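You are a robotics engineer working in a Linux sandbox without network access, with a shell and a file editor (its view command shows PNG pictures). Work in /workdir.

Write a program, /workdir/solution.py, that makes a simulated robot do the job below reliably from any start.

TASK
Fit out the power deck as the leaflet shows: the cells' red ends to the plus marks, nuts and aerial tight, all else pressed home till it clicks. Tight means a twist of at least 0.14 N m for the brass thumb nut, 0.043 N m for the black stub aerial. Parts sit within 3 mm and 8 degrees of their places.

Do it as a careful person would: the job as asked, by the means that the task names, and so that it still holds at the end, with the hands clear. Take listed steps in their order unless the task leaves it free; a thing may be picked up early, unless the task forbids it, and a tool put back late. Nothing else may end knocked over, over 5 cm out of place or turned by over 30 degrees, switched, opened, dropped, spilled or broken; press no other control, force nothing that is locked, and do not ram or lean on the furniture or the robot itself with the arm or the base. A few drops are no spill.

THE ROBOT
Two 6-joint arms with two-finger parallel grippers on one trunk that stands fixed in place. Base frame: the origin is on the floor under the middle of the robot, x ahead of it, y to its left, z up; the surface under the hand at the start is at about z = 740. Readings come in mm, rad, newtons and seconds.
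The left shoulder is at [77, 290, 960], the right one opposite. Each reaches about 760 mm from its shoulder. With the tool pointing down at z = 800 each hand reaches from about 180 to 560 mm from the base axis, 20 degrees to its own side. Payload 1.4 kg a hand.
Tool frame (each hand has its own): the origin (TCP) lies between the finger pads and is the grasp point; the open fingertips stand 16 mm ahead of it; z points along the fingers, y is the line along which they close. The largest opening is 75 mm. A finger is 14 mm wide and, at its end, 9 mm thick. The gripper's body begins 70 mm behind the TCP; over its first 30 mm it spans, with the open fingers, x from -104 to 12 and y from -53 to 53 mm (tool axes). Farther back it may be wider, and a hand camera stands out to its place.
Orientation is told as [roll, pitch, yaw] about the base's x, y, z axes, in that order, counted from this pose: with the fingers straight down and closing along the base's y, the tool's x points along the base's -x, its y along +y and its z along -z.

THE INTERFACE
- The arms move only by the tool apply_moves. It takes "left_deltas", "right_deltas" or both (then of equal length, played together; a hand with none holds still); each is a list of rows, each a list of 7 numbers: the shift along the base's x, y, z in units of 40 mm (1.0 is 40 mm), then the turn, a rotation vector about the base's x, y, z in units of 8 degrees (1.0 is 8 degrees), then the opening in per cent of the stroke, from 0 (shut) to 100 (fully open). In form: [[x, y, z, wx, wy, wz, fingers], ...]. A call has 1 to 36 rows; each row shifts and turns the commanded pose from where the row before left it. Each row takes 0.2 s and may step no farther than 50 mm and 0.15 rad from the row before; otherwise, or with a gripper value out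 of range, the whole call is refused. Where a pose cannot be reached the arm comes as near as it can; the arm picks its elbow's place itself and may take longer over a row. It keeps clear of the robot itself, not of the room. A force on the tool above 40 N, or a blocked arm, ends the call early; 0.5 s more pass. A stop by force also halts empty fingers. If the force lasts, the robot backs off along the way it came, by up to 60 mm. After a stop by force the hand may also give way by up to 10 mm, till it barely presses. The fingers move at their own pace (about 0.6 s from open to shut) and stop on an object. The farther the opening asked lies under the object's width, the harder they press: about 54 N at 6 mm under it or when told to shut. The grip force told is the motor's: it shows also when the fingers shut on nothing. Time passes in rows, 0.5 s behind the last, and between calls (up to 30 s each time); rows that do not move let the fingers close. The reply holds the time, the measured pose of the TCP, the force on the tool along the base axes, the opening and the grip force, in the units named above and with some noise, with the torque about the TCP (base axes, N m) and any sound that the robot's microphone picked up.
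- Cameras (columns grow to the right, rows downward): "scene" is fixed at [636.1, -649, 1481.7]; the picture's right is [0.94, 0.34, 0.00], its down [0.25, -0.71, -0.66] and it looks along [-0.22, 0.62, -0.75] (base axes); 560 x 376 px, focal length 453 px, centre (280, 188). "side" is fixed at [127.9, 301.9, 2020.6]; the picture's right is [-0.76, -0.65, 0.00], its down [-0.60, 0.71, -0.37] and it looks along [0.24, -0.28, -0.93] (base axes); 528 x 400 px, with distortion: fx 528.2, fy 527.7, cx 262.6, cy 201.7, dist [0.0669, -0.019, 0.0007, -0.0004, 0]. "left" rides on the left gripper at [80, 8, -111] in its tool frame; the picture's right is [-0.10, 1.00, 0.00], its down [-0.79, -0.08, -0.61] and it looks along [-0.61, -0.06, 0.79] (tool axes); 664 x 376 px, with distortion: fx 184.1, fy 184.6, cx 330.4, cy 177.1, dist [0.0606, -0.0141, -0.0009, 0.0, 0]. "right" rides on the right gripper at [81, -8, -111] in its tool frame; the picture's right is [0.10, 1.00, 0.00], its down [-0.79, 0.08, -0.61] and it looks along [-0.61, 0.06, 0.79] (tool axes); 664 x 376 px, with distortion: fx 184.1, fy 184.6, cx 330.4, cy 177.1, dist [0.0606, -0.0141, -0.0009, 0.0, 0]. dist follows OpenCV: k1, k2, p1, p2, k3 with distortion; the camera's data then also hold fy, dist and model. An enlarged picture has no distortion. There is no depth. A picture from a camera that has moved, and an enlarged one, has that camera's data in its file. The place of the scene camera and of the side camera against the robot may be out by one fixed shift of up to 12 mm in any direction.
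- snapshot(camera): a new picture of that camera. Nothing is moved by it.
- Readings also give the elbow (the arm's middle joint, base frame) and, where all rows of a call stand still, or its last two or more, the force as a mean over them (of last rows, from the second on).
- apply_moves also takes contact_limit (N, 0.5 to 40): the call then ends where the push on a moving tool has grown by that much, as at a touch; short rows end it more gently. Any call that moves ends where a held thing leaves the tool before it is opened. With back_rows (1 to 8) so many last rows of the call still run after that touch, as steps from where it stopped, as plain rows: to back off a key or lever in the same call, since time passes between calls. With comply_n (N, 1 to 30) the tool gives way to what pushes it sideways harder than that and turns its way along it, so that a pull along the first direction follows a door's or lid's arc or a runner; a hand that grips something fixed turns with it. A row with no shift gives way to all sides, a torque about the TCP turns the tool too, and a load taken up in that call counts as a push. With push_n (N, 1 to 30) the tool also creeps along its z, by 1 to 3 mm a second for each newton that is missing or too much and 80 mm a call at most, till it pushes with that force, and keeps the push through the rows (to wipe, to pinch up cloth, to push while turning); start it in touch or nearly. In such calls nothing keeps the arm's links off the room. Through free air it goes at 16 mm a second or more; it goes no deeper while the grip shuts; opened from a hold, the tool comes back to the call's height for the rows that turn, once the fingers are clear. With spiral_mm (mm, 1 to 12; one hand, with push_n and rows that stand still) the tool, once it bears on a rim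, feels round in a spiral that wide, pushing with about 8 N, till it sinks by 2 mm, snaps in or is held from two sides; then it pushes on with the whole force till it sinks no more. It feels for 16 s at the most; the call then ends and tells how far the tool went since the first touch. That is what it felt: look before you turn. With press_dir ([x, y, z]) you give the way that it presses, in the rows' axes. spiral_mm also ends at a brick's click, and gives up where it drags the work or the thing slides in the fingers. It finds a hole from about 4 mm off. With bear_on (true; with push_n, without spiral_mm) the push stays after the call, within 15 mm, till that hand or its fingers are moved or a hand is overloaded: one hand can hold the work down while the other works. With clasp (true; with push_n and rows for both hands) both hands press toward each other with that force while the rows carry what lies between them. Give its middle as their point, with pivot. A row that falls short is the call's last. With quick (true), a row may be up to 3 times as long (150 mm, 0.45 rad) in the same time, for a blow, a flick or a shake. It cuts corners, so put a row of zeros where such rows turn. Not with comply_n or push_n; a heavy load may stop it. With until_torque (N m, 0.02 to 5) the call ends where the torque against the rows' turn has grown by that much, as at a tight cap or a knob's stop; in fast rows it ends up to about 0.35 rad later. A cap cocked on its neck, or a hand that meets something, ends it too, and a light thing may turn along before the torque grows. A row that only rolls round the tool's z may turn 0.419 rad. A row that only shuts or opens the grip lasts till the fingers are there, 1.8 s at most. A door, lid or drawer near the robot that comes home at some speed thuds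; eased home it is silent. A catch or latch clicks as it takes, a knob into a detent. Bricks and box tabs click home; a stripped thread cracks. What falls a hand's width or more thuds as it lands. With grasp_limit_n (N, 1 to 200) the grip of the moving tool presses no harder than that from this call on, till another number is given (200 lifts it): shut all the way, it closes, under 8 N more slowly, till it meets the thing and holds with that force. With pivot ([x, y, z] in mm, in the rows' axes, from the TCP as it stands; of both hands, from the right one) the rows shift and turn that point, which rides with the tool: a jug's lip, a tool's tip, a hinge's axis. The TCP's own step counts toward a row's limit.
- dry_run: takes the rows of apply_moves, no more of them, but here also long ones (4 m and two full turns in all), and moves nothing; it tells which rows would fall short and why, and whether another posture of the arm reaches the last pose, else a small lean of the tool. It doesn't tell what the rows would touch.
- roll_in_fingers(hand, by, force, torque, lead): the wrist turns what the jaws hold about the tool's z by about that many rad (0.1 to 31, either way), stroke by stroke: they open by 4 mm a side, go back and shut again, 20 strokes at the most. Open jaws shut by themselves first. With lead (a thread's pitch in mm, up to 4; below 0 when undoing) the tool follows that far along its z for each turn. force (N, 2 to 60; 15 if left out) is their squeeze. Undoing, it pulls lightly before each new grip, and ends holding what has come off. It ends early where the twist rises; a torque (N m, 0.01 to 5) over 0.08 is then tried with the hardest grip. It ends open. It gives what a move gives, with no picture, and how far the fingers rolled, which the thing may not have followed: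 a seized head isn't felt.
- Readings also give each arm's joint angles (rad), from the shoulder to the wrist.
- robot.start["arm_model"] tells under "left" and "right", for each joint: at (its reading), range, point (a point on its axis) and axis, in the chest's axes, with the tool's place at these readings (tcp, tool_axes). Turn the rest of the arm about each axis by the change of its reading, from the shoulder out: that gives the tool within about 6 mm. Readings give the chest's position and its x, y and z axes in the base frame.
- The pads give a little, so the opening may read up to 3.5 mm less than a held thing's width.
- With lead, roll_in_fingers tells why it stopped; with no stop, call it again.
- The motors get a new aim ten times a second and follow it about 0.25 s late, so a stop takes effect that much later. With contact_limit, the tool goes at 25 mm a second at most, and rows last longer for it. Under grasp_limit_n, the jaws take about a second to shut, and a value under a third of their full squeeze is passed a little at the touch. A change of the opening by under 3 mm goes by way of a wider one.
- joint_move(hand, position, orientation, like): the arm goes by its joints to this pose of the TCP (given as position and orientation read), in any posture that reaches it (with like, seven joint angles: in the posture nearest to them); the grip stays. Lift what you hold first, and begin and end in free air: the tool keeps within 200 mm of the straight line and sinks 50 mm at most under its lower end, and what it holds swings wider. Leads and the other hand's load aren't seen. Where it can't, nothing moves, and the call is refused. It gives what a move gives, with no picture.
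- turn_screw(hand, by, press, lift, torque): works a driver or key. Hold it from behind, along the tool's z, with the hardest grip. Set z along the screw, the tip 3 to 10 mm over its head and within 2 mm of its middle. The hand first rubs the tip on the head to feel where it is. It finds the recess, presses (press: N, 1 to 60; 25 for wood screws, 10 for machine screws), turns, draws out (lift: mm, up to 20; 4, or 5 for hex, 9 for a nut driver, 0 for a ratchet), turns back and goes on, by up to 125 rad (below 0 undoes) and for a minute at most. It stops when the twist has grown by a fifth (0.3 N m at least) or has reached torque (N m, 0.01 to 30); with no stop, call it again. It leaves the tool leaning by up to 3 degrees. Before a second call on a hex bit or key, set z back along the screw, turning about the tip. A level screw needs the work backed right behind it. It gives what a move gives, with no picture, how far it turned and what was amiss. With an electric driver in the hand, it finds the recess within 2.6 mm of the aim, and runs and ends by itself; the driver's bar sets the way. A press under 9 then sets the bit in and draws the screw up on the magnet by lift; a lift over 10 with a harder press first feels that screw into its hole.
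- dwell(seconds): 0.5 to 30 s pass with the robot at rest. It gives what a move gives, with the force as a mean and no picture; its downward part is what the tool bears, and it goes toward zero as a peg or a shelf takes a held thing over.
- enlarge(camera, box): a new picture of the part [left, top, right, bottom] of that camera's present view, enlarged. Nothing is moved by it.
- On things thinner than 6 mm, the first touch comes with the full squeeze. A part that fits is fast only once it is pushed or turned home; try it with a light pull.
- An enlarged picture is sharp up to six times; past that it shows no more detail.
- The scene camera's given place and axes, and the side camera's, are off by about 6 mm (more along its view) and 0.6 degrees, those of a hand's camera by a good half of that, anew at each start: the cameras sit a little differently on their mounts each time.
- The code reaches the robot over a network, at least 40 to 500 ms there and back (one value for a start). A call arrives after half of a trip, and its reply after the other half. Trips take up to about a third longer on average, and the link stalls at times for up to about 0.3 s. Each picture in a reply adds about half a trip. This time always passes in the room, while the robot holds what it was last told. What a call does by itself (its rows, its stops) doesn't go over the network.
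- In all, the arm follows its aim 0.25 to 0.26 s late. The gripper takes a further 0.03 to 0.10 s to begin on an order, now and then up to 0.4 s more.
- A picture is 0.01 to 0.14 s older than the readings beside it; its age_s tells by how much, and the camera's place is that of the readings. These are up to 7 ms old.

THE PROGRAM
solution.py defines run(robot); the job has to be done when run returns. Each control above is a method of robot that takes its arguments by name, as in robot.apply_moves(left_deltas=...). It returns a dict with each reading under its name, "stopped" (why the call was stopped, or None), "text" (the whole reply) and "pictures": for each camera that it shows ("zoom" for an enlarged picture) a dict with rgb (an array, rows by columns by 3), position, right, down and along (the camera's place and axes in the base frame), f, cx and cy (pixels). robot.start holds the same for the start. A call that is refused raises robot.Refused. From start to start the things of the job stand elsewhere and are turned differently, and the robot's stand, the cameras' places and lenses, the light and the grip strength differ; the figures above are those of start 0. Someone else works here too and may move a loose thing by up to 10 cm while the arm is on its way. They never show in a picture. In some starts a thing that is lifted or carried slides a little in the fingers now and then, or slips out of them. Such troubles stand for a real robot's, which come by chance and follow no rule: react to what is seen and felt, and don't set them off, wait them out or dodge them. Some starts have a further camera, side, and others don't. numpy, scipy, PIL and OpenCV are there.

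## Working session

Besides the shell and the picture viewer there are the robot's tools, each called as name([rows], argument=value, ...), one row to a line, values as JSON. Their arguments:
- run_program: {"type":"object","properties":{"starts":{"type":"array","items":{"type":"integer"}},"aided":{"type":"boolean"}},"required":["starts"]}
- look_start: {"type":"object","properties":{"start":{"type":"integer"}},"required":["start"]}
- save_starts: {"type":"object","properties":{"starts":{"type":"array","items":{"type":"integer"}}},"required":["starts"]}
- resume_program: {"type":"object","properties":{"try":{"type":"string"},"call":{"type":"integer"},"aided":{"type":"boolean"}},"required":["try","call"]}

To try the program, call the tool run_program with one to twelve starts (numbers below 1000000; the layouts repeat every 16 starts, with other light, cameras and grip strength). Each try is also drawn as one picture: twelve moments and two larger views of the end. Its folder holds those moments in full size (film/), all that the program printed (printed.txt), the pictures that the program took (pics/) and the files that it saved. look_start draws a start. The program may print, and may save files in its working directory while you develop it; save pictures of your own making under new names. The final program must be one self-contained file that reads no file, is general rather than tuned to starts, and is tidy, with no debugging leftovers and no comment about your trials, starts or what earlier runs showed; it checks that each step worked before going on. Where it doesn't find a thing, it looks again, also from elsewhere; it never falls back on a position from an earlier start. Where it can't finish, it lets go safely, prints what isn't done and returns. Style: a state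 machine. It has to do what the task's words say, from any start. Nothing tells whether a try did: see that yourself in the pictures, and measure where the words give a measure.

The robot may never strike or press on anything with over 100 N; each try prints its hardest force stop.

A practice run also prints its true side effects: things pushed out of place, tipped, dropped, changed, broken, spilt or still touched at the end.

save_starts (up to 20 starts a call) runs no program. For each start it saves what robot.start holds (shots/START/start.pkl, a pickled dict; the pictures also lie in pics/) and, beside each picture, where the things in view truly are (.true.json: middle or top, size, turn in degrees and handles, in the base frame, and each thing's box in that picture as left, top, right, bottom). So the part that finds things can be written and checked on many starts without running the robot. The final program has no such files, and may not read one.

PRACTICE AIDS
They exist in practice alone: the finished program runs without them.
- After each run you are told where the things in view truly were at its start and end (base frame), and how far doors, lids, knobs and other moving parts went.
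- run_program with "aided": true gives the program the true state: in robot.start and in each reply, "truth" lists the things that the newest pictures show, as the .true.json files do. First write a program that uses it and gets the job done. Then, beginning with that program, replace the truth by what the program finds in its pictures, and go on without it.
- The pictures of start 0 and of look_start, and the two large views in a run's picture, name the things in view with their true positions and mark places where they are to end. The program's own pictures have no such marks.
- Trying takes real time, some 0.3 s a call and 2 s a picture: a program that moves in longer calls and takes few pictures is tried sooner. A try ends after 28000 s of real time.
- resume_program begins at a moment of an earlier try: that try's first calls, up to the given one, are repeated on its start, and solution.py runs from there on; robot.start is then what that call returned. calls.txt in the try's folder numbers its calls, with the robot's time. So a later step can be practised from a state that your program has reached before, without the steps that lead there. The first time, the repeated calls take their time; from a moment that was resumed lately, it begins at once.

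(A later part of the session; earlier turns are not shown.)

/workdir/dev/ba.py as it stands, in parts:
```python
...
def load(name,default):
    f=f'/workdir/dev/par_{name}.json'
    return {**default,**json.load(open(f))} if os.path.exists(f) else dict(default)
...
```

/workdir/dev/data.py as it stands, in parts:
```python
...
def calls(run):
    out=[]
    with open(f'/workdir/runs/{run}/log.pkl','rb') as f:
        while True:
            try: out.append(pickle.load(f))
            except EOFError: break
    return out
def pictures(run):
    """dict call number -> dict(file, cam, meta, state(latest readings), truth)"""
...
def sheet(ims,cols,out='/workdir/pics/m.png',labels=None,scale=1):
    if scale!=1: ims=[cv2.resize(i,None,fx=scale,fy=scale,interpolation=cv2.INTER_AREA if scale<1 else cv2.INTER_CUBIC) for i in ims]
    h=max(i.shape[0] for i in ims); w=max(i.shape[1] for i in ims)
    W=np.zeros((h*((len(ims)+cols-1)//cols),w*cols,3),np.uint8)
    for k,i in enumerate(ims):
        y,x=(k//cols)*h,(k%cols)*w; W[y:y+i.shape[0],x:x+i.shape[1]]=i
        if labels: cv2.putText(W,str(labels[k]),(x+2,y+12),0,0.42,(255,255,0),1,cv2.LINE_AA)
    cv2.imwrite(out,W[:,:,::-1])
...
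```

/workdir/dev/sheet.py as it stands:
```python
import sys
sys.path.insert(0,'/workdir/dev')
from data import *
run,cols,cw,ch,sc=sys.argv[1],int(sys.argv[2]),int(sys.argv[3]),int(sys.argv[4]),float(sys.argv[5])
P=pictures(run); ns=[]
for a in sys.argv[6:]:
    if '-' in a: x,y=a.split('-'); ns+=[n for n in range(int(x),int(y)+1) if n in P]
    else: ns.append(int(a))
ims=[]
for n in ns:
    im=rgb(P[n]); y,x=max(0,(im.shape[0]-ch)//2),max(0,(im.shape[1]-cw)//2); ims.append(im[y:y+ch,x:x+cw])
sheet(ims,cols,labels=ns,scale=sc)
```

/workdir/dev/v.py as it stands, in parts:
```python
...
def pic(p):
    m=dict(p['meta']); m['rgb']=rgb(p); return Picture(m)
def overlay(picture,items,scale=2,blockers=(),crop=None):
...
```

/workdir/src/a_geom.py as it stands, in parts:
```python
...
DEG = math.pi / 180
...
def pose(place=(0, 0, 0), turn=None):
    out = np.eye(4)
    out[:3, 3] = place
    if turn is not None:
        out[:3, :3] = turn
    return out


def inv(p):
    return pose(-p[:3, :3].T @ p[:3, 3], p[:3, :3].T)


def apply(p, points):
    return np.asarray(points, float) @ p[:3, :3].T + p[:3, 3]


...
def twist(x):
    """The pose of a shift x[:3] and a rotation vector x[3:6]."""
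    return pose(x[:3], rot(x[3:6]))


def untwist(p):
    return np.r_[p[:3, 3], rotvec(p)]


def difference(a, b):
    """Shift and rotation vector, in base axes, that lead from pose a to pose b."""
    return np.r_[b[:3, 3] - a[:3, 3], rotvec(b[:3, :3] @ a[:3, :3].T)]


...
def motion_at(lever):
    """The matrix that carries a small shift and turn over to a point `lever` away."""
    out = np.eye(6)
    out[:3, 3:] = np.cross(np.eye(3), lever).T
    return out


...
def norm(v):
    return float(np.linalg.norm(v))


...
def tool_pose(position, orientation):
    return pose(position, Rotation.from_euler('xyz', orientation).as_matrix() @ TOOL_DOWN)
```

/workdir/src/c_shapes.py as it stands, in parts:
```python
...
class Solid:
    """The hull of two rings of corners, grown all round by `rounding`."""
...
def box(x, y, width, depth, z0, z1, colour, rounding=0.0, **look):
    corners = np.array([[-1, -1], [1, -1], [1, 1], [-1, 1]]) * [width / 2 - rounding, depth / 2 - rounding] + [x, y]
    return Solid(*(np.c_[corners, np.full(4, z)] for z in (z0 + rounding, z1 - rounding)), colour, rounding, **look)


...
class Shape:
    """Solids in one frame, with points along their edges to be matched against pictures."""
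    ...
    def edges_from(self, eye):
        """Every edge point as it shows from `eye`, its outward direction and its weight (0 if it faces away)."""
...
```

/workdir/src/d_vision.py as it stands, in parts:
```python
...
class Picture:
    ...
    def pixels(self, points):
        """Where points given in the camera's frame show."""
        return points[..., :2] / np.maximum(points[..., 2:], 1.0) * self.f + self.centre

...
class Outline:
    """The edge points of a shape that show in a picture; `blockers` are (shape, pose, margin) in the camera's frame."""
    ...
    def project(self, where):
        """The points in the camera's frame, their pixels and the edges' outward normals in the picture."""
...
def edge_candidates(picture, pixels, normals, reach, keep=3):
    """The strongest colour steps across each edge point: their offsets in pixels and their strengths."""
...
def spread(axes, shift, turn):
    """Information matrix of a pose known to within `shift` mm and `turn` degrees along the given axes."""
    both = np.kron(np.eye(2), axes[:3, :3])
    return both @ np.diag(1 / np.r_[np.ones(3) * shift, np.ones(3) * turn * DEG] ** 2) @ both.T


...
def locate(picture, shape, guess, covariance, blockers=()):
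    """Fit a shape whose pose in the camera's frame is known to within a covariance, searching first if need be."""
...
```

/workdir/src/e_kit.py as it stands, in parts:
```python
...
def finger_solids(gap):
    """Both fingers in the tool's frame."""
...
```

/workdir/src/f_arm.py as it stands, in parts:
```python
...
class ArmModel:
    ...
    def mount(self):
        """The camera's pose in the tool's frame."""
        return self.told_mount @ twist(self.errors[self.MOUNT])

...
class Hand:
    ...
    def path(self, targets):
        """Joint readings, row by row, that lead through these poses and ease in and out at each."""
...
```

```bash
cd /workdir && cut -c1-230 runs/015_start16/dbg.txt | grep -v "route.*\[0\]" ; echo; grep -E "touch|side |observe|cpu" runs/015_start25/dbg.txt | cut -c1-200
```

```text
2 deck left 0.5 0.8 1517
4 sight left score 0.25 361 [ 0.95 -3.85 -1.06] [ 0.19 -0.06  0.04]
6 sight left score 0.55 403 [ 0.95 -2.9  -9.71] [ 0.2  -0.2   0.15]
9 sight left score 0.87 1437 [ 2.55 11.95 10.42] [-1.19  0.86 -0.38]
11 sight left score 0.82 1448 [ 2.04 -2.88  5.67] [ 0.82 -0.16  0.07]
13 sight left score 0.83 1588 [-5.6  -6.08  0.42] [ 0.65 -0.32 -0.09]
15 sight left score 0.83 1523 [-7.53 -0.69  3.61] [-0.32 -0.54 -0.73]
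17 sight left score 0.87 1552 [-0.06 -1.96 -0.93] [ 0.32 -0.18 -0.13]
19 sight left score 0.91 1640 [0.7  1.2  0.53] [-0.13 -0.03  0.09]
22 sight left score 0.85 1563 [1.3  2.08 1.65] [-0.15  0.18  0.32]
24 sight left score 0.85 1525 [-1.47 -0.31 -0.6 ] [-0.14 -0.11  0.02]
24 errors left 112 [0.97 1.   1.03] [-16.36 -13.04  -3.23  -0.09  -1.23   0.75  -0.33  -0.37   0.78  -0.81   1.48  -1.06   0.8    0.22   3.2    1.77   0.    -0.    -0.05  -0.02   0.1    0.01  -0.79   4.37  -0.76  -0.42   0.04  -0.
26 sight right score 0.28 323 [-0.01  0.87 -3.02] [-0.19 -0.07 -0.07]
28 sight right score 0.74 365 [-0.16  0.71 -9.36] [-0.15  0.62 -0.11]
31 sight right score 0.52 1516 [ 2.58 -2.28 13.45] [-0.73  0.86  6.91]
33 sight right score 0.86 1388 [ 14.22 -18.21   1.3 ] [ 1.58 -4.25  2.63]
33 route right [83, 0]
35 sight right score 0.91 1067 [6.9  5.74 4.37] [3.18 1.23 0.18]
37 sight right score 0.82 1519 [ 4.6   0.72 -3.21] [ 0.39 -0.62  0.05]
39 sight right score 0.90 1598 [-0.2  -1.01 -1.13] [ 0.08 -0.17 -0.11]
41 sight right score 0.89 1488 [ 0.27 -1.78  0.81] [0.08 0.12 0.15]
44 sight right score 0.87 1496 [-2.01 -0.18  1.99] [ 0.07 -0.64 -0.07]
44 route right [120, 120, 120, 120, 120, 0]
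47 sight right score 0.88 1374 [-0.83 -0.2  -0.91] [ 0.01 -0.15  0.05]
49 sight right score 0.92 1431 [ 0.61 -0.41 -0.24] [-0.14  0.    0.34]
49 errors right 111 [0.98 1.01 1.01] [ 2.22 -4.39 -4.48 -0.2  -0.87  1.6   0.72 -0.33  0.32  0.75  2.56 -3.4   0.51 -0.3   3.62  1.83 -0.05 -0.04 -0.   -0.04 -0.   -0.05  0.61  1.64  1.01  0.52 -0.33 -0.01]
51 sight right score 0.83 1456 [ 0.41 -0.01 -0.01] [ 0.01  0.06 -0.11]
51 observe right [  0. 140.  -8.] [('driver', np.float64(0.9)), ('stand', np.float64(0.89)), ('thumb nut', np.float64(0.88)), ('driver', np.float64(0.78)), ('receiver', np.float64(0.71)), ('receiver', np.float64(0.3)), ('board', n
53 sight right score 0.82 1540 [0.4  0.62 0.65] [-0.29 -0.11 -0.21]
53 observe right [   0. -115.   -8.] [('red fuse', np.float64(1.0)), ('thumb nut', np.float64(0.92)), ('arming link', np.float64(0.85))]
55 sight right score 0.84 1567 [-0.66  1.27 -0.18] [-0.07  0.02 -0.08]
55 observe right [220.  40.  -8.] [('charger', np.float64(0.87)), ('driver', np.float64(0.75)), ('clamp', np.float64(0.68)), ('blue fuse', np.float64(0.6)), ('relay', np.float64(0.54))]
57 sight right score 0.83 1404 [-1.16 -0.44 -1.96] [ 0.34 -0.16  0.03]
57 observe right [ 205. -115.   -8.] [('arming link', np.float64(0.84))]
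60 sight left score 0.87 1573 [-0.28  0.21 -1.27] [-0.06  0.08 -0.19]
60 observe left [-245.  -30.   -8.] [('cell', np.float64(0.99)), ('cell', np.float64(0.99)), ('thumb nut', np.float64(0.95)), ('relay', np.float64(0.42))]
62 sight left score 0.00 0 [0. 0. 0.] [0. 0. 0.]
62 observe left [-225.  245.   -8.] [('thumb nut', np.float64(0.96)), ('board', np.float64(0.75))]
65 sight right score 0.00 0 [0. 0. 0.] [0. 0. 0.]
65 observe right [295. 220.  -8.] [('aerial', np.float64(0.9)), ('relay', np.float64(0.65))]
68 sight left score 0.97 53 [-0.83 -1.33 -0.44] [ 0.01  0.05 -0.22]
68 observe left [-325. -110.   -8.] []
70 sight left score 0.00 0 [0. 0. 0.] [0. 0. 0.]
70 observe left [-315.  125.   -8.] [('receiver', np.float64(0.76))]
73 sight right score 0.00 0 [0. 0. 0.] [0. 0. 0.]
73 observe right [ 345. -125.   -8.] []
75 sight right score 0.00 0 [0. 0. 0.] [0. 0. 0.]
75 observe right [345.  30.  -8.] [('clamp', np.float64(0.54)), ('relay', np.float64(0.32))]
78 sight left score 0.00 0 [0. 0. 0.] [0. 0. 0.]
78 observe left [-545.   30.   -8.] []
81 sight right score 0.00 0 [0. 0. 0.] [0. 0. 0.]
81 observe right [ 345. -125.   -8.] []
84 sight left score 0.00 0 [0. 0. 0.] [0. 0. 0.]
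84 observe left [-515. -105.   -8.] []
87 sight right score 0.00 0 [0. 0. 0.] [0. 0. 0.]
87 observe right [335. 105.  -8.] [('relay', np.float64(0.91)), ('clamp', np.float64(0.74))]
90 sight left score 0.00 0 [0. 0. 0.] [0. 0. 0.]
90 observe left [-540.  220.   -8.] []
90 t 253.3
94 sight right score 0.85 831 [-0.29  0.22  0.96] [-0.05 -0.19 -0.02]
95 touch right 0 lowest -1.14 [1.8 0.6 2.4] stopped in row 10 (right hand): the force on the tool changed by as much as was asked; the commanded pose now lies on the row's line, as far along as the tool got
99 sight right score 0.88 787 [-0.25  0.11  0.52] [-0.02  0.05 -0.08]
100 touch right -0.6 lowest -0.28 [-1.3 -0.1  1.6] stopped in row 9 (right hand): the force on the tool changed by as much as was asked; the commanded pose now lies on the row's line, as far along as the tool got
101 route right [11, 0]
104 sight right score 0.78 1125 [-0.19 -0.31  0.62] [-0.11 -0.25 -0.02]
105 side right depth 3.15 thick 14.2 [1.2 0.2 0.3] 0.1 stopped in row 3 (right hand): the force on the tool changed by as much as was asked; the commanded pose now lies on the row's line, as far along as the tool got
110 sight right score 0.76 1104 [ 0.53 -0.4   0.25] [ 0.01 -0.2  -0.06]
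111 side right depth 8.67 thick 15.17 [-0.3 -0.6  0. ] 0.1 stopped in row 4 (right hand): the force on the tool changed by as much as was asked; the commanded pose now lies on the row's line, as far along as the tool got
116 sight right score 0.80 1004 [ 0.38 -0.45  0.21] [ 0.04 -0.17 -0.12]
117 side right depth 15.0 thick 8.62 [ 0.9 -0.2 -0.5] 0.1 stopped in row 8 (right hand): the force on the tool changed by as much as was asked; the commanded pose now lies on the row's line, as far along as the tool got
119 cpu 86.06

51 observe right [  0. 140.  -8.] [('thumb nut', np.float64(1.0)), ('stand', np.float64(0.91)), ('cell', np.float64(0.85)), ('charger', np.float64(0.79))]
53 observe right [   5. -115.   -8.] [('thumb nut', np.float64(1.0)), ('relay', np.float64(0.57)), ('driver', np.float64(0.5))]
55 observe right [235.  45.  -8.] [('red fuse', np.float64(0.89)), ('cell', np.float64(0.8)), ('relay', np.float64(0.59))]
58 observe left [-245.  -25.   -8.] [('receiver', np.float64(0.96))]
61 observe right [ 210. -115.   -8.] [('arming link', np.float64(0.85)), ('driver', np.float64(0.53)), ('driver', np.float64(0.49))]
64 observe left [-170.  250.   -8.] [('charger', np.float64(0.92)), ('board', np.float64(0.75))]
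67 observe right [305. 225.  -8.] [('clamp', np.float64(0.81)), ('aerial', np.float64(0.56))]
70 observe left [-345. -105.   -8.] []
72 observe left [-305.  135.   -8.] [('receiver', np.float64(0.86))]
75 observe right [  65. -245.   -8.] [('relay', np.float64(0.35))]
77 observe right [-95.   5.  -8.] [('thumb nut', np.float64(0.86)), ('blue fuse', np.float64(0.76))]
79 observe right [ 330. -125.   -8.] [('driver', np.float64(0.53))]
81 observe right [-40. 285.  -8.] [('charger', np.float64(0.66)), ('board', np.float64(0.48))]
83 observe right [345.   0.  -8.] [('aerial', np.float64(0.86))]
86 observe left [-530.   80.   -8.] []
88 observe left [-315.  300.   -8.] []
91 observe right [345.  95.  -8.] [('clamp', np.float64(0.9)), ('aerial', np.float64(0.89)), ('red fuse', np.float64(0.85))]
94 observe left [-535. -190.   -8.] []
97 observe right [ 330. -170.   -8.] [('driver', np.float64(0.77)), ('relay', np.float64(0.41))]
101 touch right 0 lowest -0.52 [-0.7 -0.8  1.4] stopped in row 9 (right hand): the force on the tool changed by as much as was asked; the commanded pose now lies on the row's line, as far along as the
106 touch right 0.6 lowest 26.54 [2.5 0.7 0.4] stopped in row 3 (right hand): the force on the tool changed by as much as was asked; the commanded pose now lies on the row's line, as far along as the 
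111 touch right -0.6 lowest 0.12 [ 0.6 -0.1  1. ] stopped in row 9 (right hand): the force on the tool changed by as much as was asked; the commanded pose now lies on the row's line, as far along as t
116 side right depth 2.1 thick 8.12 [1.1 0.3 0.3] 0.0 stopped in row 9 (right hand): the force on the tool changed by as much as was asked; the commanded pose now lies on the row's line, as far along 
122 side right depth 7.02 thick 7.72 [-0.1 -0.8  0.4] 0.0 stopped in row 10 (right hand): the force on the tool changed by as much as was asked; the commanded pose now lies on the row's line, as far a
128 side right depth 15.09 thick 9.24 [-0.5 -1.6  0.3] 0.0 stopped in row 8 (right hand): the force on the tool changed by as much as was asked; the commanded pose now lies on the row's line, as far a
130 cpu 94.79
```

```bash
cd /workdir && python3 dev/sheet.py 015_start16 2 700 400 0.75 4 6 26 28; grep -E "^[0-9]+ sight" runs/015_start25/dbg.txt | awk '$6<500' | head -4; grep errors runs/015_start25/dbg.txt | cut -c1-260; grep -h -A1 errors runs/014_start17/dbg.txt | cut -c1-260; grep -h sight runs/012_start*/dbg.txt | awk '$6<500 && $6>200'
```

```text
4 sight left score 0.28 333 [ 0.78 -1.63 -6.59] [-0.14  0.08 -0.04]
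6 sight left score 0.74 388 [  0.74  -1.84 -11.48] [ 0.39 -0.17  0.1 ]
26 sight right score 0.34 304 [  1.53   0.37 -12.68] [-0.13  0.12 -0.14]
28 sight right score 0.63 351 [  1.58   0.08 -16.71] [0.22 0.23 0.13]
24 errors left 112 [1.02 1.01 0.98] [-16.34 -22.31  -5.59  -0.08  -1.51   0.62  -0.28   0.52  -0.89   1.28   2.31  -0.7    0.47   1.56   1.98   2.46  -0.15  -0.     0.02  -0.12  -0.1   -0.03  -0.7    3.51   3.92   0.1   -0.05  -0.05]
49 errors right 111 [1.04 0.99 0.97] [  1.76 -20.74  -0.5   -0.27  -0.64   1.49   0.66  -0.33   1.01   0.25   0.29  -0.73   0.45  -0.45   4.02   1.92  -0.13  -0.01  -0.01   0.01  -0.08  -0.01  -1.71   0.48  11.54  -0.05  -0.04   0.22]
7 sight left score 0.62 373 [ 1.14 -4.65  0.89] [ 0.49 -0.12 -0.1 ]
9 sight left score 0.69 388 [ 0.01 -0.13 -3.72] [ 0.42 -0.31  0.19]
91 sight right score 0.63 331 [ 0.66  0.57 -0.45] [ 0.61  0.06 -0.06]
93 sight right score 0.74 379 [-0.02 -0.23 -3.95] [ 0.58  0.33 -0.31]
7 sight left score 0.61 365 [ 1.01 -1.02  7.6 ] [ 0.76 -0.3  -0.07]
9 sight left score 0.62 399 [-0.07 -0.2  -2.25] [ 0.44 -0.31 -0.15]
93 sight right score 0.64 310 [-3.73  2.85 -2.61] [0.28 0.02 0.16]
95 sight right score 0.67 372 [ 0.02 -0.12 -4.19] [ 0.46  0.38 -0.2 ]
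7 sight left score 0.63 335 [-0.31  0.55  0.96] [ 0.8  -0.11 -0.11]
9 sight left score 0.67 398 [-0.04  0.04 -3.53] [ 0.35 -0.14 -0.26]
48 sight right score 0.62 344 [-0.57  0.13  3.6 ] [0.75 0.24 0.44]
50 sight right score 0.71 388 [ 0.05 -0.16 -3.36] [0.86 0.4  0.05]
7 sight left score 0.63 315 [ 1.04  2.56 -1.8 ] [ 0.52 -0.37 -0.12]
9 sight left score 0.65 380 [-0.09 -0.18 -1.5 ] [ 0.32 -0.33 -0.26]
119 sight right score 0.64 332 [-0.42  0.25 -1.22] [0.56 0.39 0.32]
121 sight right score 0.73 381 [-0.02 -0.11 -2.74] [0.71 0.51 0.09]
```

View /workdir/pics/m.png

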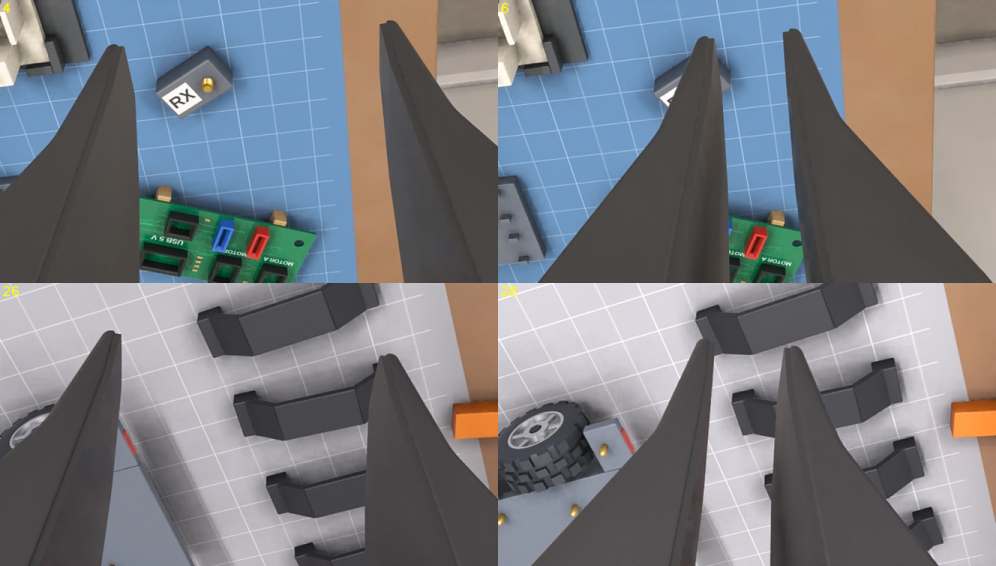

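```bash
cd /workdir && python3 - <<'E'
import sys; sys.path.insert(0,'/workdir/dev')
from data import *
for run in('015_start16','015_start25'):
  cs=calls(run)
  for n in (3,5,7,8,10,25,27,29,30):
    c=cs[n]; s='left' if n<25 else 'right'
    if 't' in c[3]: print(n,c[1],c[3]['t'],c[3][s+'_finger_gap'],list(c[2].values())[0][-1][-1]*0.75)
cs=calls('012_start17')
for c in cs[3:12]:
    if 't' in c[3]: print(c[0],c[3]['t'],c[3]['left_finger_gap'],list(c[2].values())[0][-1][-1]*0.75)
E
```

```text
3 apply_moves 5.6 45.1 45.0
5 apply_moves 6.9 12.0 12.0
7 apply_moves 12.5 12.0 75.0
8 apply_moves 17.3 12.0 12.0
10 apply_moves 24.6 12.0 12.0
25 apply_moves 69.1 44.9 45.0
27 apply_moves 70.6 11.9 12.0
29 apply_moves 78.6 11.9 12.0
30 apply_moves 83.9 11.9 12.0
3 apply_moves 6.8 44.9 45.0
5 apply_moves 9.2 12.0 12.0
7 apply_moves 16.1 12.0 75.0
8 apply_moves 19.1 12.0 12.0
10 apply_moves 29.4 12.0 12.0
25 apply_moves 75.8 45.0 45.0
27 apply_moves 78.2 11.9 12.0
29 apply_moves 87.5 11.9 12.0
30 apply_moves 91.7 11.9 12.0
3 8.2 74.9 75.0
4 10.2 74.9 75.0
5 15.5 45.0 45.0
6 16.3 45.0 45.0
8 17.8 11.9 12.0
11 23.6 11.9 12.0
```

```bash
cd /workdir && cat > dev/t.py <<'E'
exec(open('/workdir/dev/v.py').read())
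ims=[]
for run,ns in (('015_start16',(4,6)),('015_start25',(26,28))):
  P=pictures(run); cs=calls(run)
  for n in ns:
    p=pic(P[n]); s=P[n]['cam']; st=P[n]['state']; T=tool_pose(st[s+'_position'],st[s+'_orientation']); mount=inv(T)@p.told
    f=finger_solids(st[s+'_finger_gap']*1.015); sh=Shape(f[:2]+f[3:5],0.7); g=inv(mount)
    fit=locate(p,sh,g,np.linalg.inv(spread(np.eye(4),[3,3,6],0.4)))
    print(fit.score,difference(g,fit.pose),mount[:3,3],P[n]['meta'].get('age_s'),p.f)
    ims.append(overlay(p,[(sh,fit.pose)],1))
sheet(ims,2,scale=0.8)
E
python3 dev/t.py
```

```text
0.27071823204419887 [ 0.96 -3.61 -1.22  0.   -0.    0.  ] [  80.83    8.28 -110.8 ] 0.031 1110.7
0.43686868686868685 [  1.06  -2.21 -11.43  -0.    -0.     0.  ] [  80.83    8.38 -110.8 ] 0.021 1110.7
0.33223684210526316 [  1.28  -0.05 -13.3   -0.     0.    -0.  ] [  80.89   -7.81 -111.  ] 0.042 1109.7
0.6448863636363636 [  1.3   -0.51 -16.74   0.     0.01   0.  ] [  80.84   -7.9  -110.9 ] 0.032 1109.7
```

View /workdir/pics/m.png

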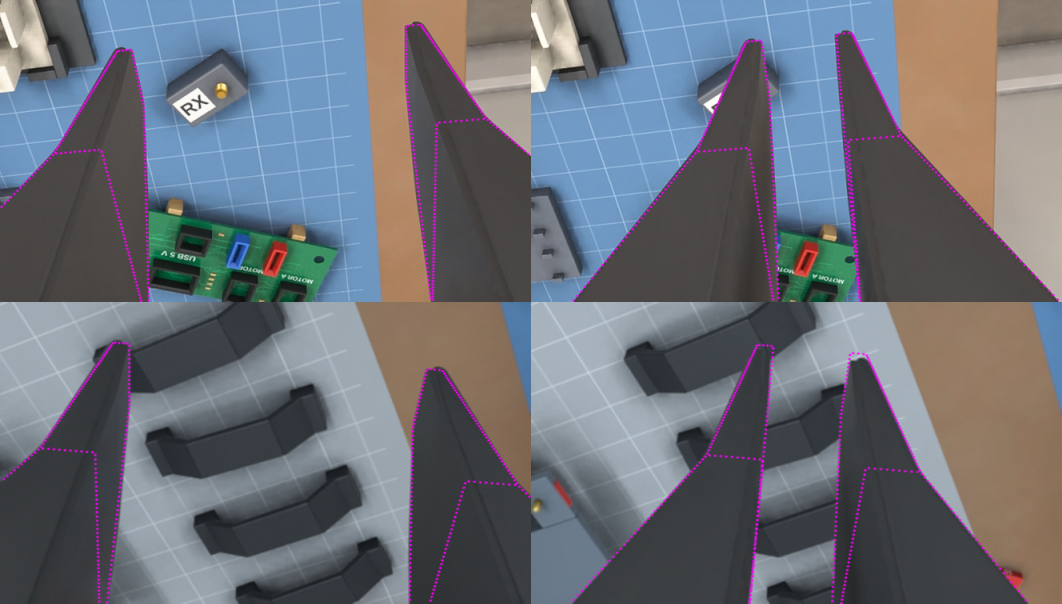

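```bash
cd /workdir && cat > dev/t.py <<'E'
exec(open('/workdir/dev/v.py').read())
import os
data={}
for run in sorted(os.listdir('runs')):
    if run[:3] not in('010','012','014','015'): continue
    try: P=pictures(run)
    except Exception: continue
    for n,q in P.items():
        s=q['cam']
        if s not in('left','right') or q['meta']['f']<1050: continue
        p=pic(q); st=q['state']; T=tool_pose(st[s+'_position'],st[s+'_orientation']); mount=inv(T)@p.told
        if norm(p.pixels(apply(inv(mount),[0,0,0]))-p.size/2)<25: data.setdefault((run.split('start')[1],s),[]).append((p,mount,st[s+'_finger_gap']))
print({k:[round(g) for _,_,g in v] for k,v in data.items()})
def tips(gap,v):
    z0,front,back,inner,outer,back2,inner2,outer2,r=v
    out=[]
    for s in (1,-1):
        rings=[[(x,s*(gap/2+y),z) for x,y in ((b,i),(f,i),(f,o),(b,o))] for z,f,b,i,o in ((z0-r,front-r,back+r,inner+r,outer-r),(-13,7.2-r,back2+r,inner2+r,outer2-r))]
        out.append(Solid(*rings,SLATE,r,crease=0))
    return out
CUT=Shape([box(-14,0,52,120,-40,-11,SLATE)],50)
def fitall(v,scale=1.015):
    out=[]
    for k,items in data.items():
        for p,mount,gap in items:
            g=inv(mount); sh=Shape(tips(gap*scale,v),0.35); cov=np.linalg.inv(spread(np.eye(4),[3,3,6],0.35))
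            f=locate(p,sh,g,cov,[(CUT,g,0)]); out.append((k,gap,f,g,p,sh))
    return out
v=np.array([16,6.2,-4.9,-0.4,1.95,-30.2,0.15,6.8,0.8])
res=fitall(v)
for k,gap,f,g,p,sh in res: print(k,round(gap),'%.2f'%f.score,f.count,motion_at(f.pose[:3,:3]@[0,0,12])[:3]@difference(g,f.pose),np.abs(f.error).mean().round(2))
ims=[]
for k,gap,f,g,p,sh in res[-8:]:
    im=overlay(p,[(sh,f.pose)],3,[(CUT,g,0)])
    for s in (1,-1):
        c=(p.pixels(apply(f.pose,[0,s*(gap/2+2),8]))*3).astype(int); y=max(0,c[1]-170); ims.append(im[y:y+340,c[0]-110:c[0]+110])
sheet(ims,8,scale=0.7)
pickle.dump(data,open('/tmp/fing.pkl','wb'))
E
python3 dev/t.py
```

```text
{('17', 'left'): [45], ('17', 'right'): [45, 12], ('18', 'left'): [45, 12], ('18', 'right'): [45], ('22', 'left'): [45, 12], ('22', 'right'): [45, 12], ('28', 'left'): [45, 12], ('28', 'right'): [45, 12], ('16', 'left'): [45, 12], ('16', 'right'): [45, 12], ('25', 'left'): [45, 12], ('25', 'right'): [45, 12]}
('17', 'left') 45 0.43 238 [ 0.65 -3.85 -0.37] 1.83
('17', 'right') 45 0.72 162 [ 0.41  0.84 -2.29] 1.01
('17', 'right') 12 0.37 227 [  0.52   2.49 -13.81] 1.72
('18', 'left') 45 0.71 173 [ 0.57 -0.21  5.25] 0.92
('18', 'left') 12 0.62 160 [ 0.54  1.08 -5.36] 1.25
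('18', 'right') 45 0.69 121 [-4.31  3.2  -6.57] 0.8
('22', 'left') 45 0.60 167 [-1.35  0.88 -2.88] 1.76
('22', 'left') 12 0.56 229 [ -1.26   2.03 -12.94] 1.41
('22', 'right') 45 0.78 168 [-1.41  0.08  1.78] 0.88
('22', 'right') 12 0.19 152 [-1.15  1.78 -9.28] 1.87
('28', 'left') 45 0.86 139 [ 1.13  2.28 -4.11] 0.88
('28', 'left') 12 0.59 123 [  1.17   3.58 -12.69] 1.68
('28', 'right') 45 0.83 185 [ 0.01 -0.46 -2.27] 0.91
('28', 'right') 12 0.62 234 [ -0.56   1.34 -13.18] 1.37
('16', 'left') 45 0.39 249 [ 0.89 -4.52 -0.35] 1.94
('16', 'left') 12 0.41 270 [  0.97  -2.96 -10.18] 1.74
('16', 'right') 45 0.66 186 [-0.01 -0.61 -4.18] 0.88
('16', 'right') 12 0.61 244 [  0.01   1.08 -14.75] 1.53
('25', 'left') 45 0.65 250 [ 1.03 -2.33 -7.35] 0.93
('25', 'left') 12 0.57 274 [  0.58  -0.84 -16.97] 1.19
('25', 'right') 45 0.47 259 [  1.19  -0.69 -13.41] 1.66
('25', 'right') 12 0.78 283 [  1.29  -0.9  -18.79] 0.69
```

View /workdir/pics/m.png

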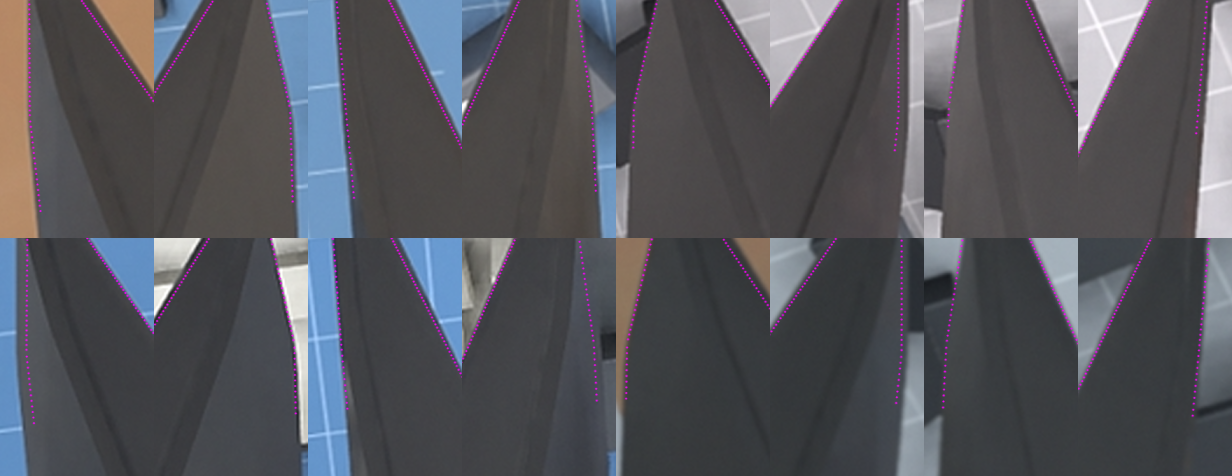

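```bash
cd /workdir && cat > dev/fit_tips.py <<'E'
exec(open('/workdir/dev/v.py').read())
data=pickle.load(open('/tmp/fing.pkl','rb'))
names='z0 front back inner outer back2 inner2 outer2 r scale'.split()
def tips(gap,v,counts=None):
    z0,front,back,inner,outer,back2,inner2,outer2,r,sc=v; out=[]
    for s in (1,-1):
        rings=[[(x,s*(gap*sc/2+y),z) for x,y in ((b,i),(f,i),(f,o),(b,o))] for z,f,b,i,o in ((z0-r,front-r,back+r,inner+r,outer-r),(-4,7-r,back2+r,inner2+r,outer2-r))]
        out.append(Solid(*rings,SLATE,r,crease=0))
    return Shape(out,0.35,counts)
CUT=Shape([box(-14,0,52,120,-40,-3,SLATE)],50)
v0=np.array([16,6.2,-5.2,0,2.4,-20,0.3,5.6,0.8,1.0]); sv=np.array([.5,.5,2,.5,.5,4,.5,1,.3,.003]); v=v0.copy()
keys=[k for k in data if len(data[k])==2]; M={k:np.zeros(6) for k in keys}; SM=np.r_[3,3,6,[.35*DEG]*3]
for k in keys:
    p,mount,gap=data[k][0]; g=inv(mount); f=locate(p,tips(gap,v),g,np.linalg.inv(spread(np.eye(4),[3,3,6],0.35)),[(CUT,g,0)]); M[k]=untwist(g@inv(f.pose))
for it,reach in enumerate((10,8,6,5,4,4,3,3,3,3)):
    n=len(v)+6*len(keys); H=np.diag(1/np.r_[sv,np.tile(SM,len(keys))]**2); b=-H@np.r_[v-v0,np.concatenate([M[k] for k in keys])]; errs=[]
    for i,k in enumerate(keys):
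        for p,mount,gap in data[k]:
            W=inv(mount@twist(M[k])); sh=tips(gap,v); o=Outline(p,sh,W,[(CUT,W,0)]); _,px,nm=o.project(W); off,st=edge_candidates(p,px,nm,reach); e=off[:,0]; w=(st[:,0]>6)/(1+(e/(reach*.3))**2)/4
            def f(v_,m_):
                W_=inv(mount@twist(m_)); s_=tips(gap,v_,sh.counts); return (p.pixels(apply(W_,s_.edges_from(inv(W_)[:3,3])[0][o.index]))*nm).sum(1)
            f0=f(v,M[k]); J=np.zeros((len(e),n))
            for j in range(len(v)): J[:,j]=(f(v+np.eye(len(v))[j]*1e-3,M[k])-f0)/1e-3
            for j in range(6): J[:,len(v)+6*i+j]=(f(v,M[k]+np.eye(6)[j]*1e-4)-f0)/1e-4
            H+=J.T*w@J; b+=J.T*w@e; errs.append(np.median(np.abs(e)))
    d=np.linalg.solve(H,b); v+=d[:len(v)]
    for i,k in enumerate(keys): M[k]+=d[len(v)+6*i:len(v)+6*i+6]
print(dict(zip(names,v.round(3))),np.array(errs))
print(np.array([M[k][:3] for k in keys]).T)
ims=[]
for k in keys[-4:]:
  for p,mount,gap in data[k]:
    W=inv(mount@twist(M[k])); im=np.pad(overlay(p,[(tips(gap,v),W)],3,[(CUT,W,0)]),((99,99),(0,0),(0,0)))
    for s in (1,-1):
        c=(p.pixels(apply(W,[-5,s*(gap/2+2),16]))*3).astype(int); y=c[1]+99-40; ims.append(im[y:y+340,c[0]-110:c[0]+110])
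sheet(ims,8,scale=0.7)
for k in keys:
    o=[]
    for p,mount,gap in data[k]:
        g=inv(mount); f=locate(p,tips(gap,v),g,np.linalg.inv(spread(np.eye(4),[3,3,6],0.35)),[(CUT,g,0)]); o+=[round(f.score,2),f.count,apply(f.pose,[0,0,12])-apply(inv(mount@twist(M[k])),[0,0,12])]
    print(k,*o)
E
python3 dev/fit_tips.py
```

```text
{'z0': np.float64(16.001), 'front': np.float64(6.563), 'back': np.float64(-5.2), 'inner': np.float64(-0.005), 'outer': np.float64(3.088), 'back2': np.float64(-20.0), 'inner2': np.float64(0.086), 'outer2': np.float64(6.336), 'r': np.float64(0.67), 'scale': np.float64(1.0)} [0.19 0.67 0.06 0.11 0.16 0.32 0.15 0.15 0.27 0.52 1.19 0.73 0.17 0.22 0.21 0.22 0.12 0.16 0.37 0.29]
[[-0.08 -0.29  0.91  0.93 -0.53  1.58 -1.25  0.48 -0.68 -0.63]
 [-1.02  0.11 -0.71 -0.35 -2.51 -0.13  3.89  0.43  1.88  0.37]
 [-0.36 -8.29 -1.02 -4.65  1.23  0.75 -0.88  1.38  4.54 11.65]]
('17', 'right') 0.94 77 [ 0.02 -0.    0.04] 0.98 85 [ 0.03  0.17 -2.1 ]
('18', 'left') 0.95 88 [-0.    0.02 -0.04] 0.94 96 [ 0.01 -0.04  0.24]
('22', 'left') 0.97 87 [-0.04 -0.03  0.  ] 0.88 95 [ 0.05  0.03 -0.27]
('22', 'right') 0.94 84 [-0.02 -0.11  0.14] 0.98 81 [ 0.05  0.14 -0.59]
('28', 'left') 0.93 56 [ 0.03 -0.35  0.52] 0.96 55 [-0.01 -0.18  1.7 ]
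('28', 'right') 0.99 95 [ 0.23  0.11 -0.59] 0.97 107 [-0.12 -0.2   0.89]
('16', 'left') 0.98 175 [-0.04 -0.07  0.14] 0.98 175 [ 0.03 -0.08  0.44]
('16', 'right') 0.97 111 [ 0.04 -0.11  0.12] 0.98 106 [-0.04  0.13 -0.43]
('25', 'left') 0.98 148 [ 0.01 -0.06  0.08] 0.84 147 [-0.   -0.16  0.79]
('25', 'right') 0.87 178 [ 0.06 -0.07  0.23] 0.83 218 [-0.03 -0.08  0.02]
```

View /workdir/pics/m.png

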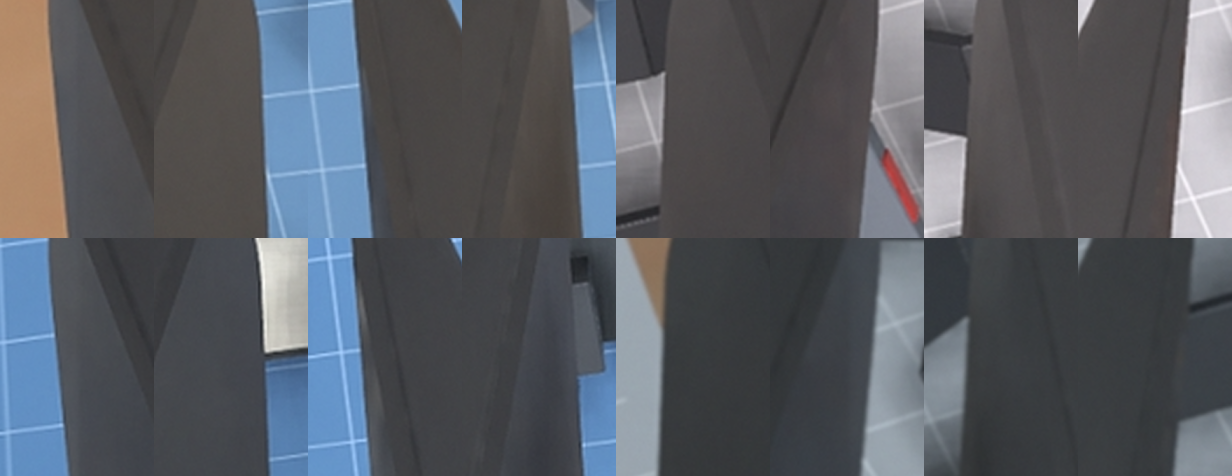

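```bash
cd /workdir && sed -i 's/    return Shape(out,0.35,counts)/    sh=Shape(out,0.35,counts); sh.trust*=sh.points[:,2]>-2.5; return sh/; s/\[(CUT,[gW],0)\]/[]/g; s/\[-5,s\*(gap\/2+2),16\]/[6,s*(gap\/2+2),16]/; s/y+340/y+400/' dev/fit_tips.py && python3 dev/fit_tips.py
```

```text
{'z0': np.float64(15.948), 'front': np.float64(6.953), 'back': np.float64(-5.29), 'inner': np.float64(-0.064), 'outer': np.float64(3.123), 'back2': np.float64(-23.194), 'inner2': np.float64(0.166), 'outer2': np.float64(6.49), 'r': np.float64(0.855), 'scale': np.float64(1.001)} [0.27 0.69 0.15 0.34 0.24 0.21 0.23 0.25 0.24 0.77 0.79 0.76 0.2  0.14 0.23 0.25 0.13 0.19 0.19 0.22]
[[-0.7  -0.42  1.37  0.89 -0.97  2.38 -1.36  0.81 -0.57 -0.76]
 [-1.01  0.1  -0.96 -0.41 -2.57 -0.58  3.22  0.36  1.64  0.16]
 [-0.37 -8.49 -1.09 -4.76  1.19  0.9  -1.06  1.32  4.48 11.57]]
('17', 'right') 0.98 308 [-0.01  0.01  0.07] 0.99 308 [ 0.04  0.23 -2.04]
('18', 'left') 0.99 308 [ 0.03  0.08 -0.13] 0.97 308 [-0.01  0.02  0.03]
('22', 'left') 0.99 308 [-0.04 -0.04  0.02] 0.96 259 [ 0.03  0.06 -0.43]
('22', 'right') 0.98 308 [-0.05 -0.03  0.11] 0.98 308 [ 0.03  0.13 -0.64]
('28', 'left') 0.99 308 [-0.   -0.27  0.25] 0.99 308 [-0.01 -0.18  1.99]
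('28', 'right') 0.99 308 [ 0.24 -0.13 -0.18] 0.99 308 [-0.06 -0.29  1.07]
('16', 'left') 0.99 308 [-0.04  0.02 -0.02] 0.99 308 [ 0.01 -0.01  0.1 ]
('16', 'right') 0.97 308 [ 0.03 -0.1   0.12] 0.98 308 [-0.02  0.18 -0.6 ]
('25', 'left') 0.99 308 [ 0.01 -0.04  0.04] 0.93 308 [ 0.01 -0.15  0.71]
('25', 'right') 0.96 308 [ 0.04 -0.11  0.18] 0.88 308 [ 0.01 -0.08  0.27]
```

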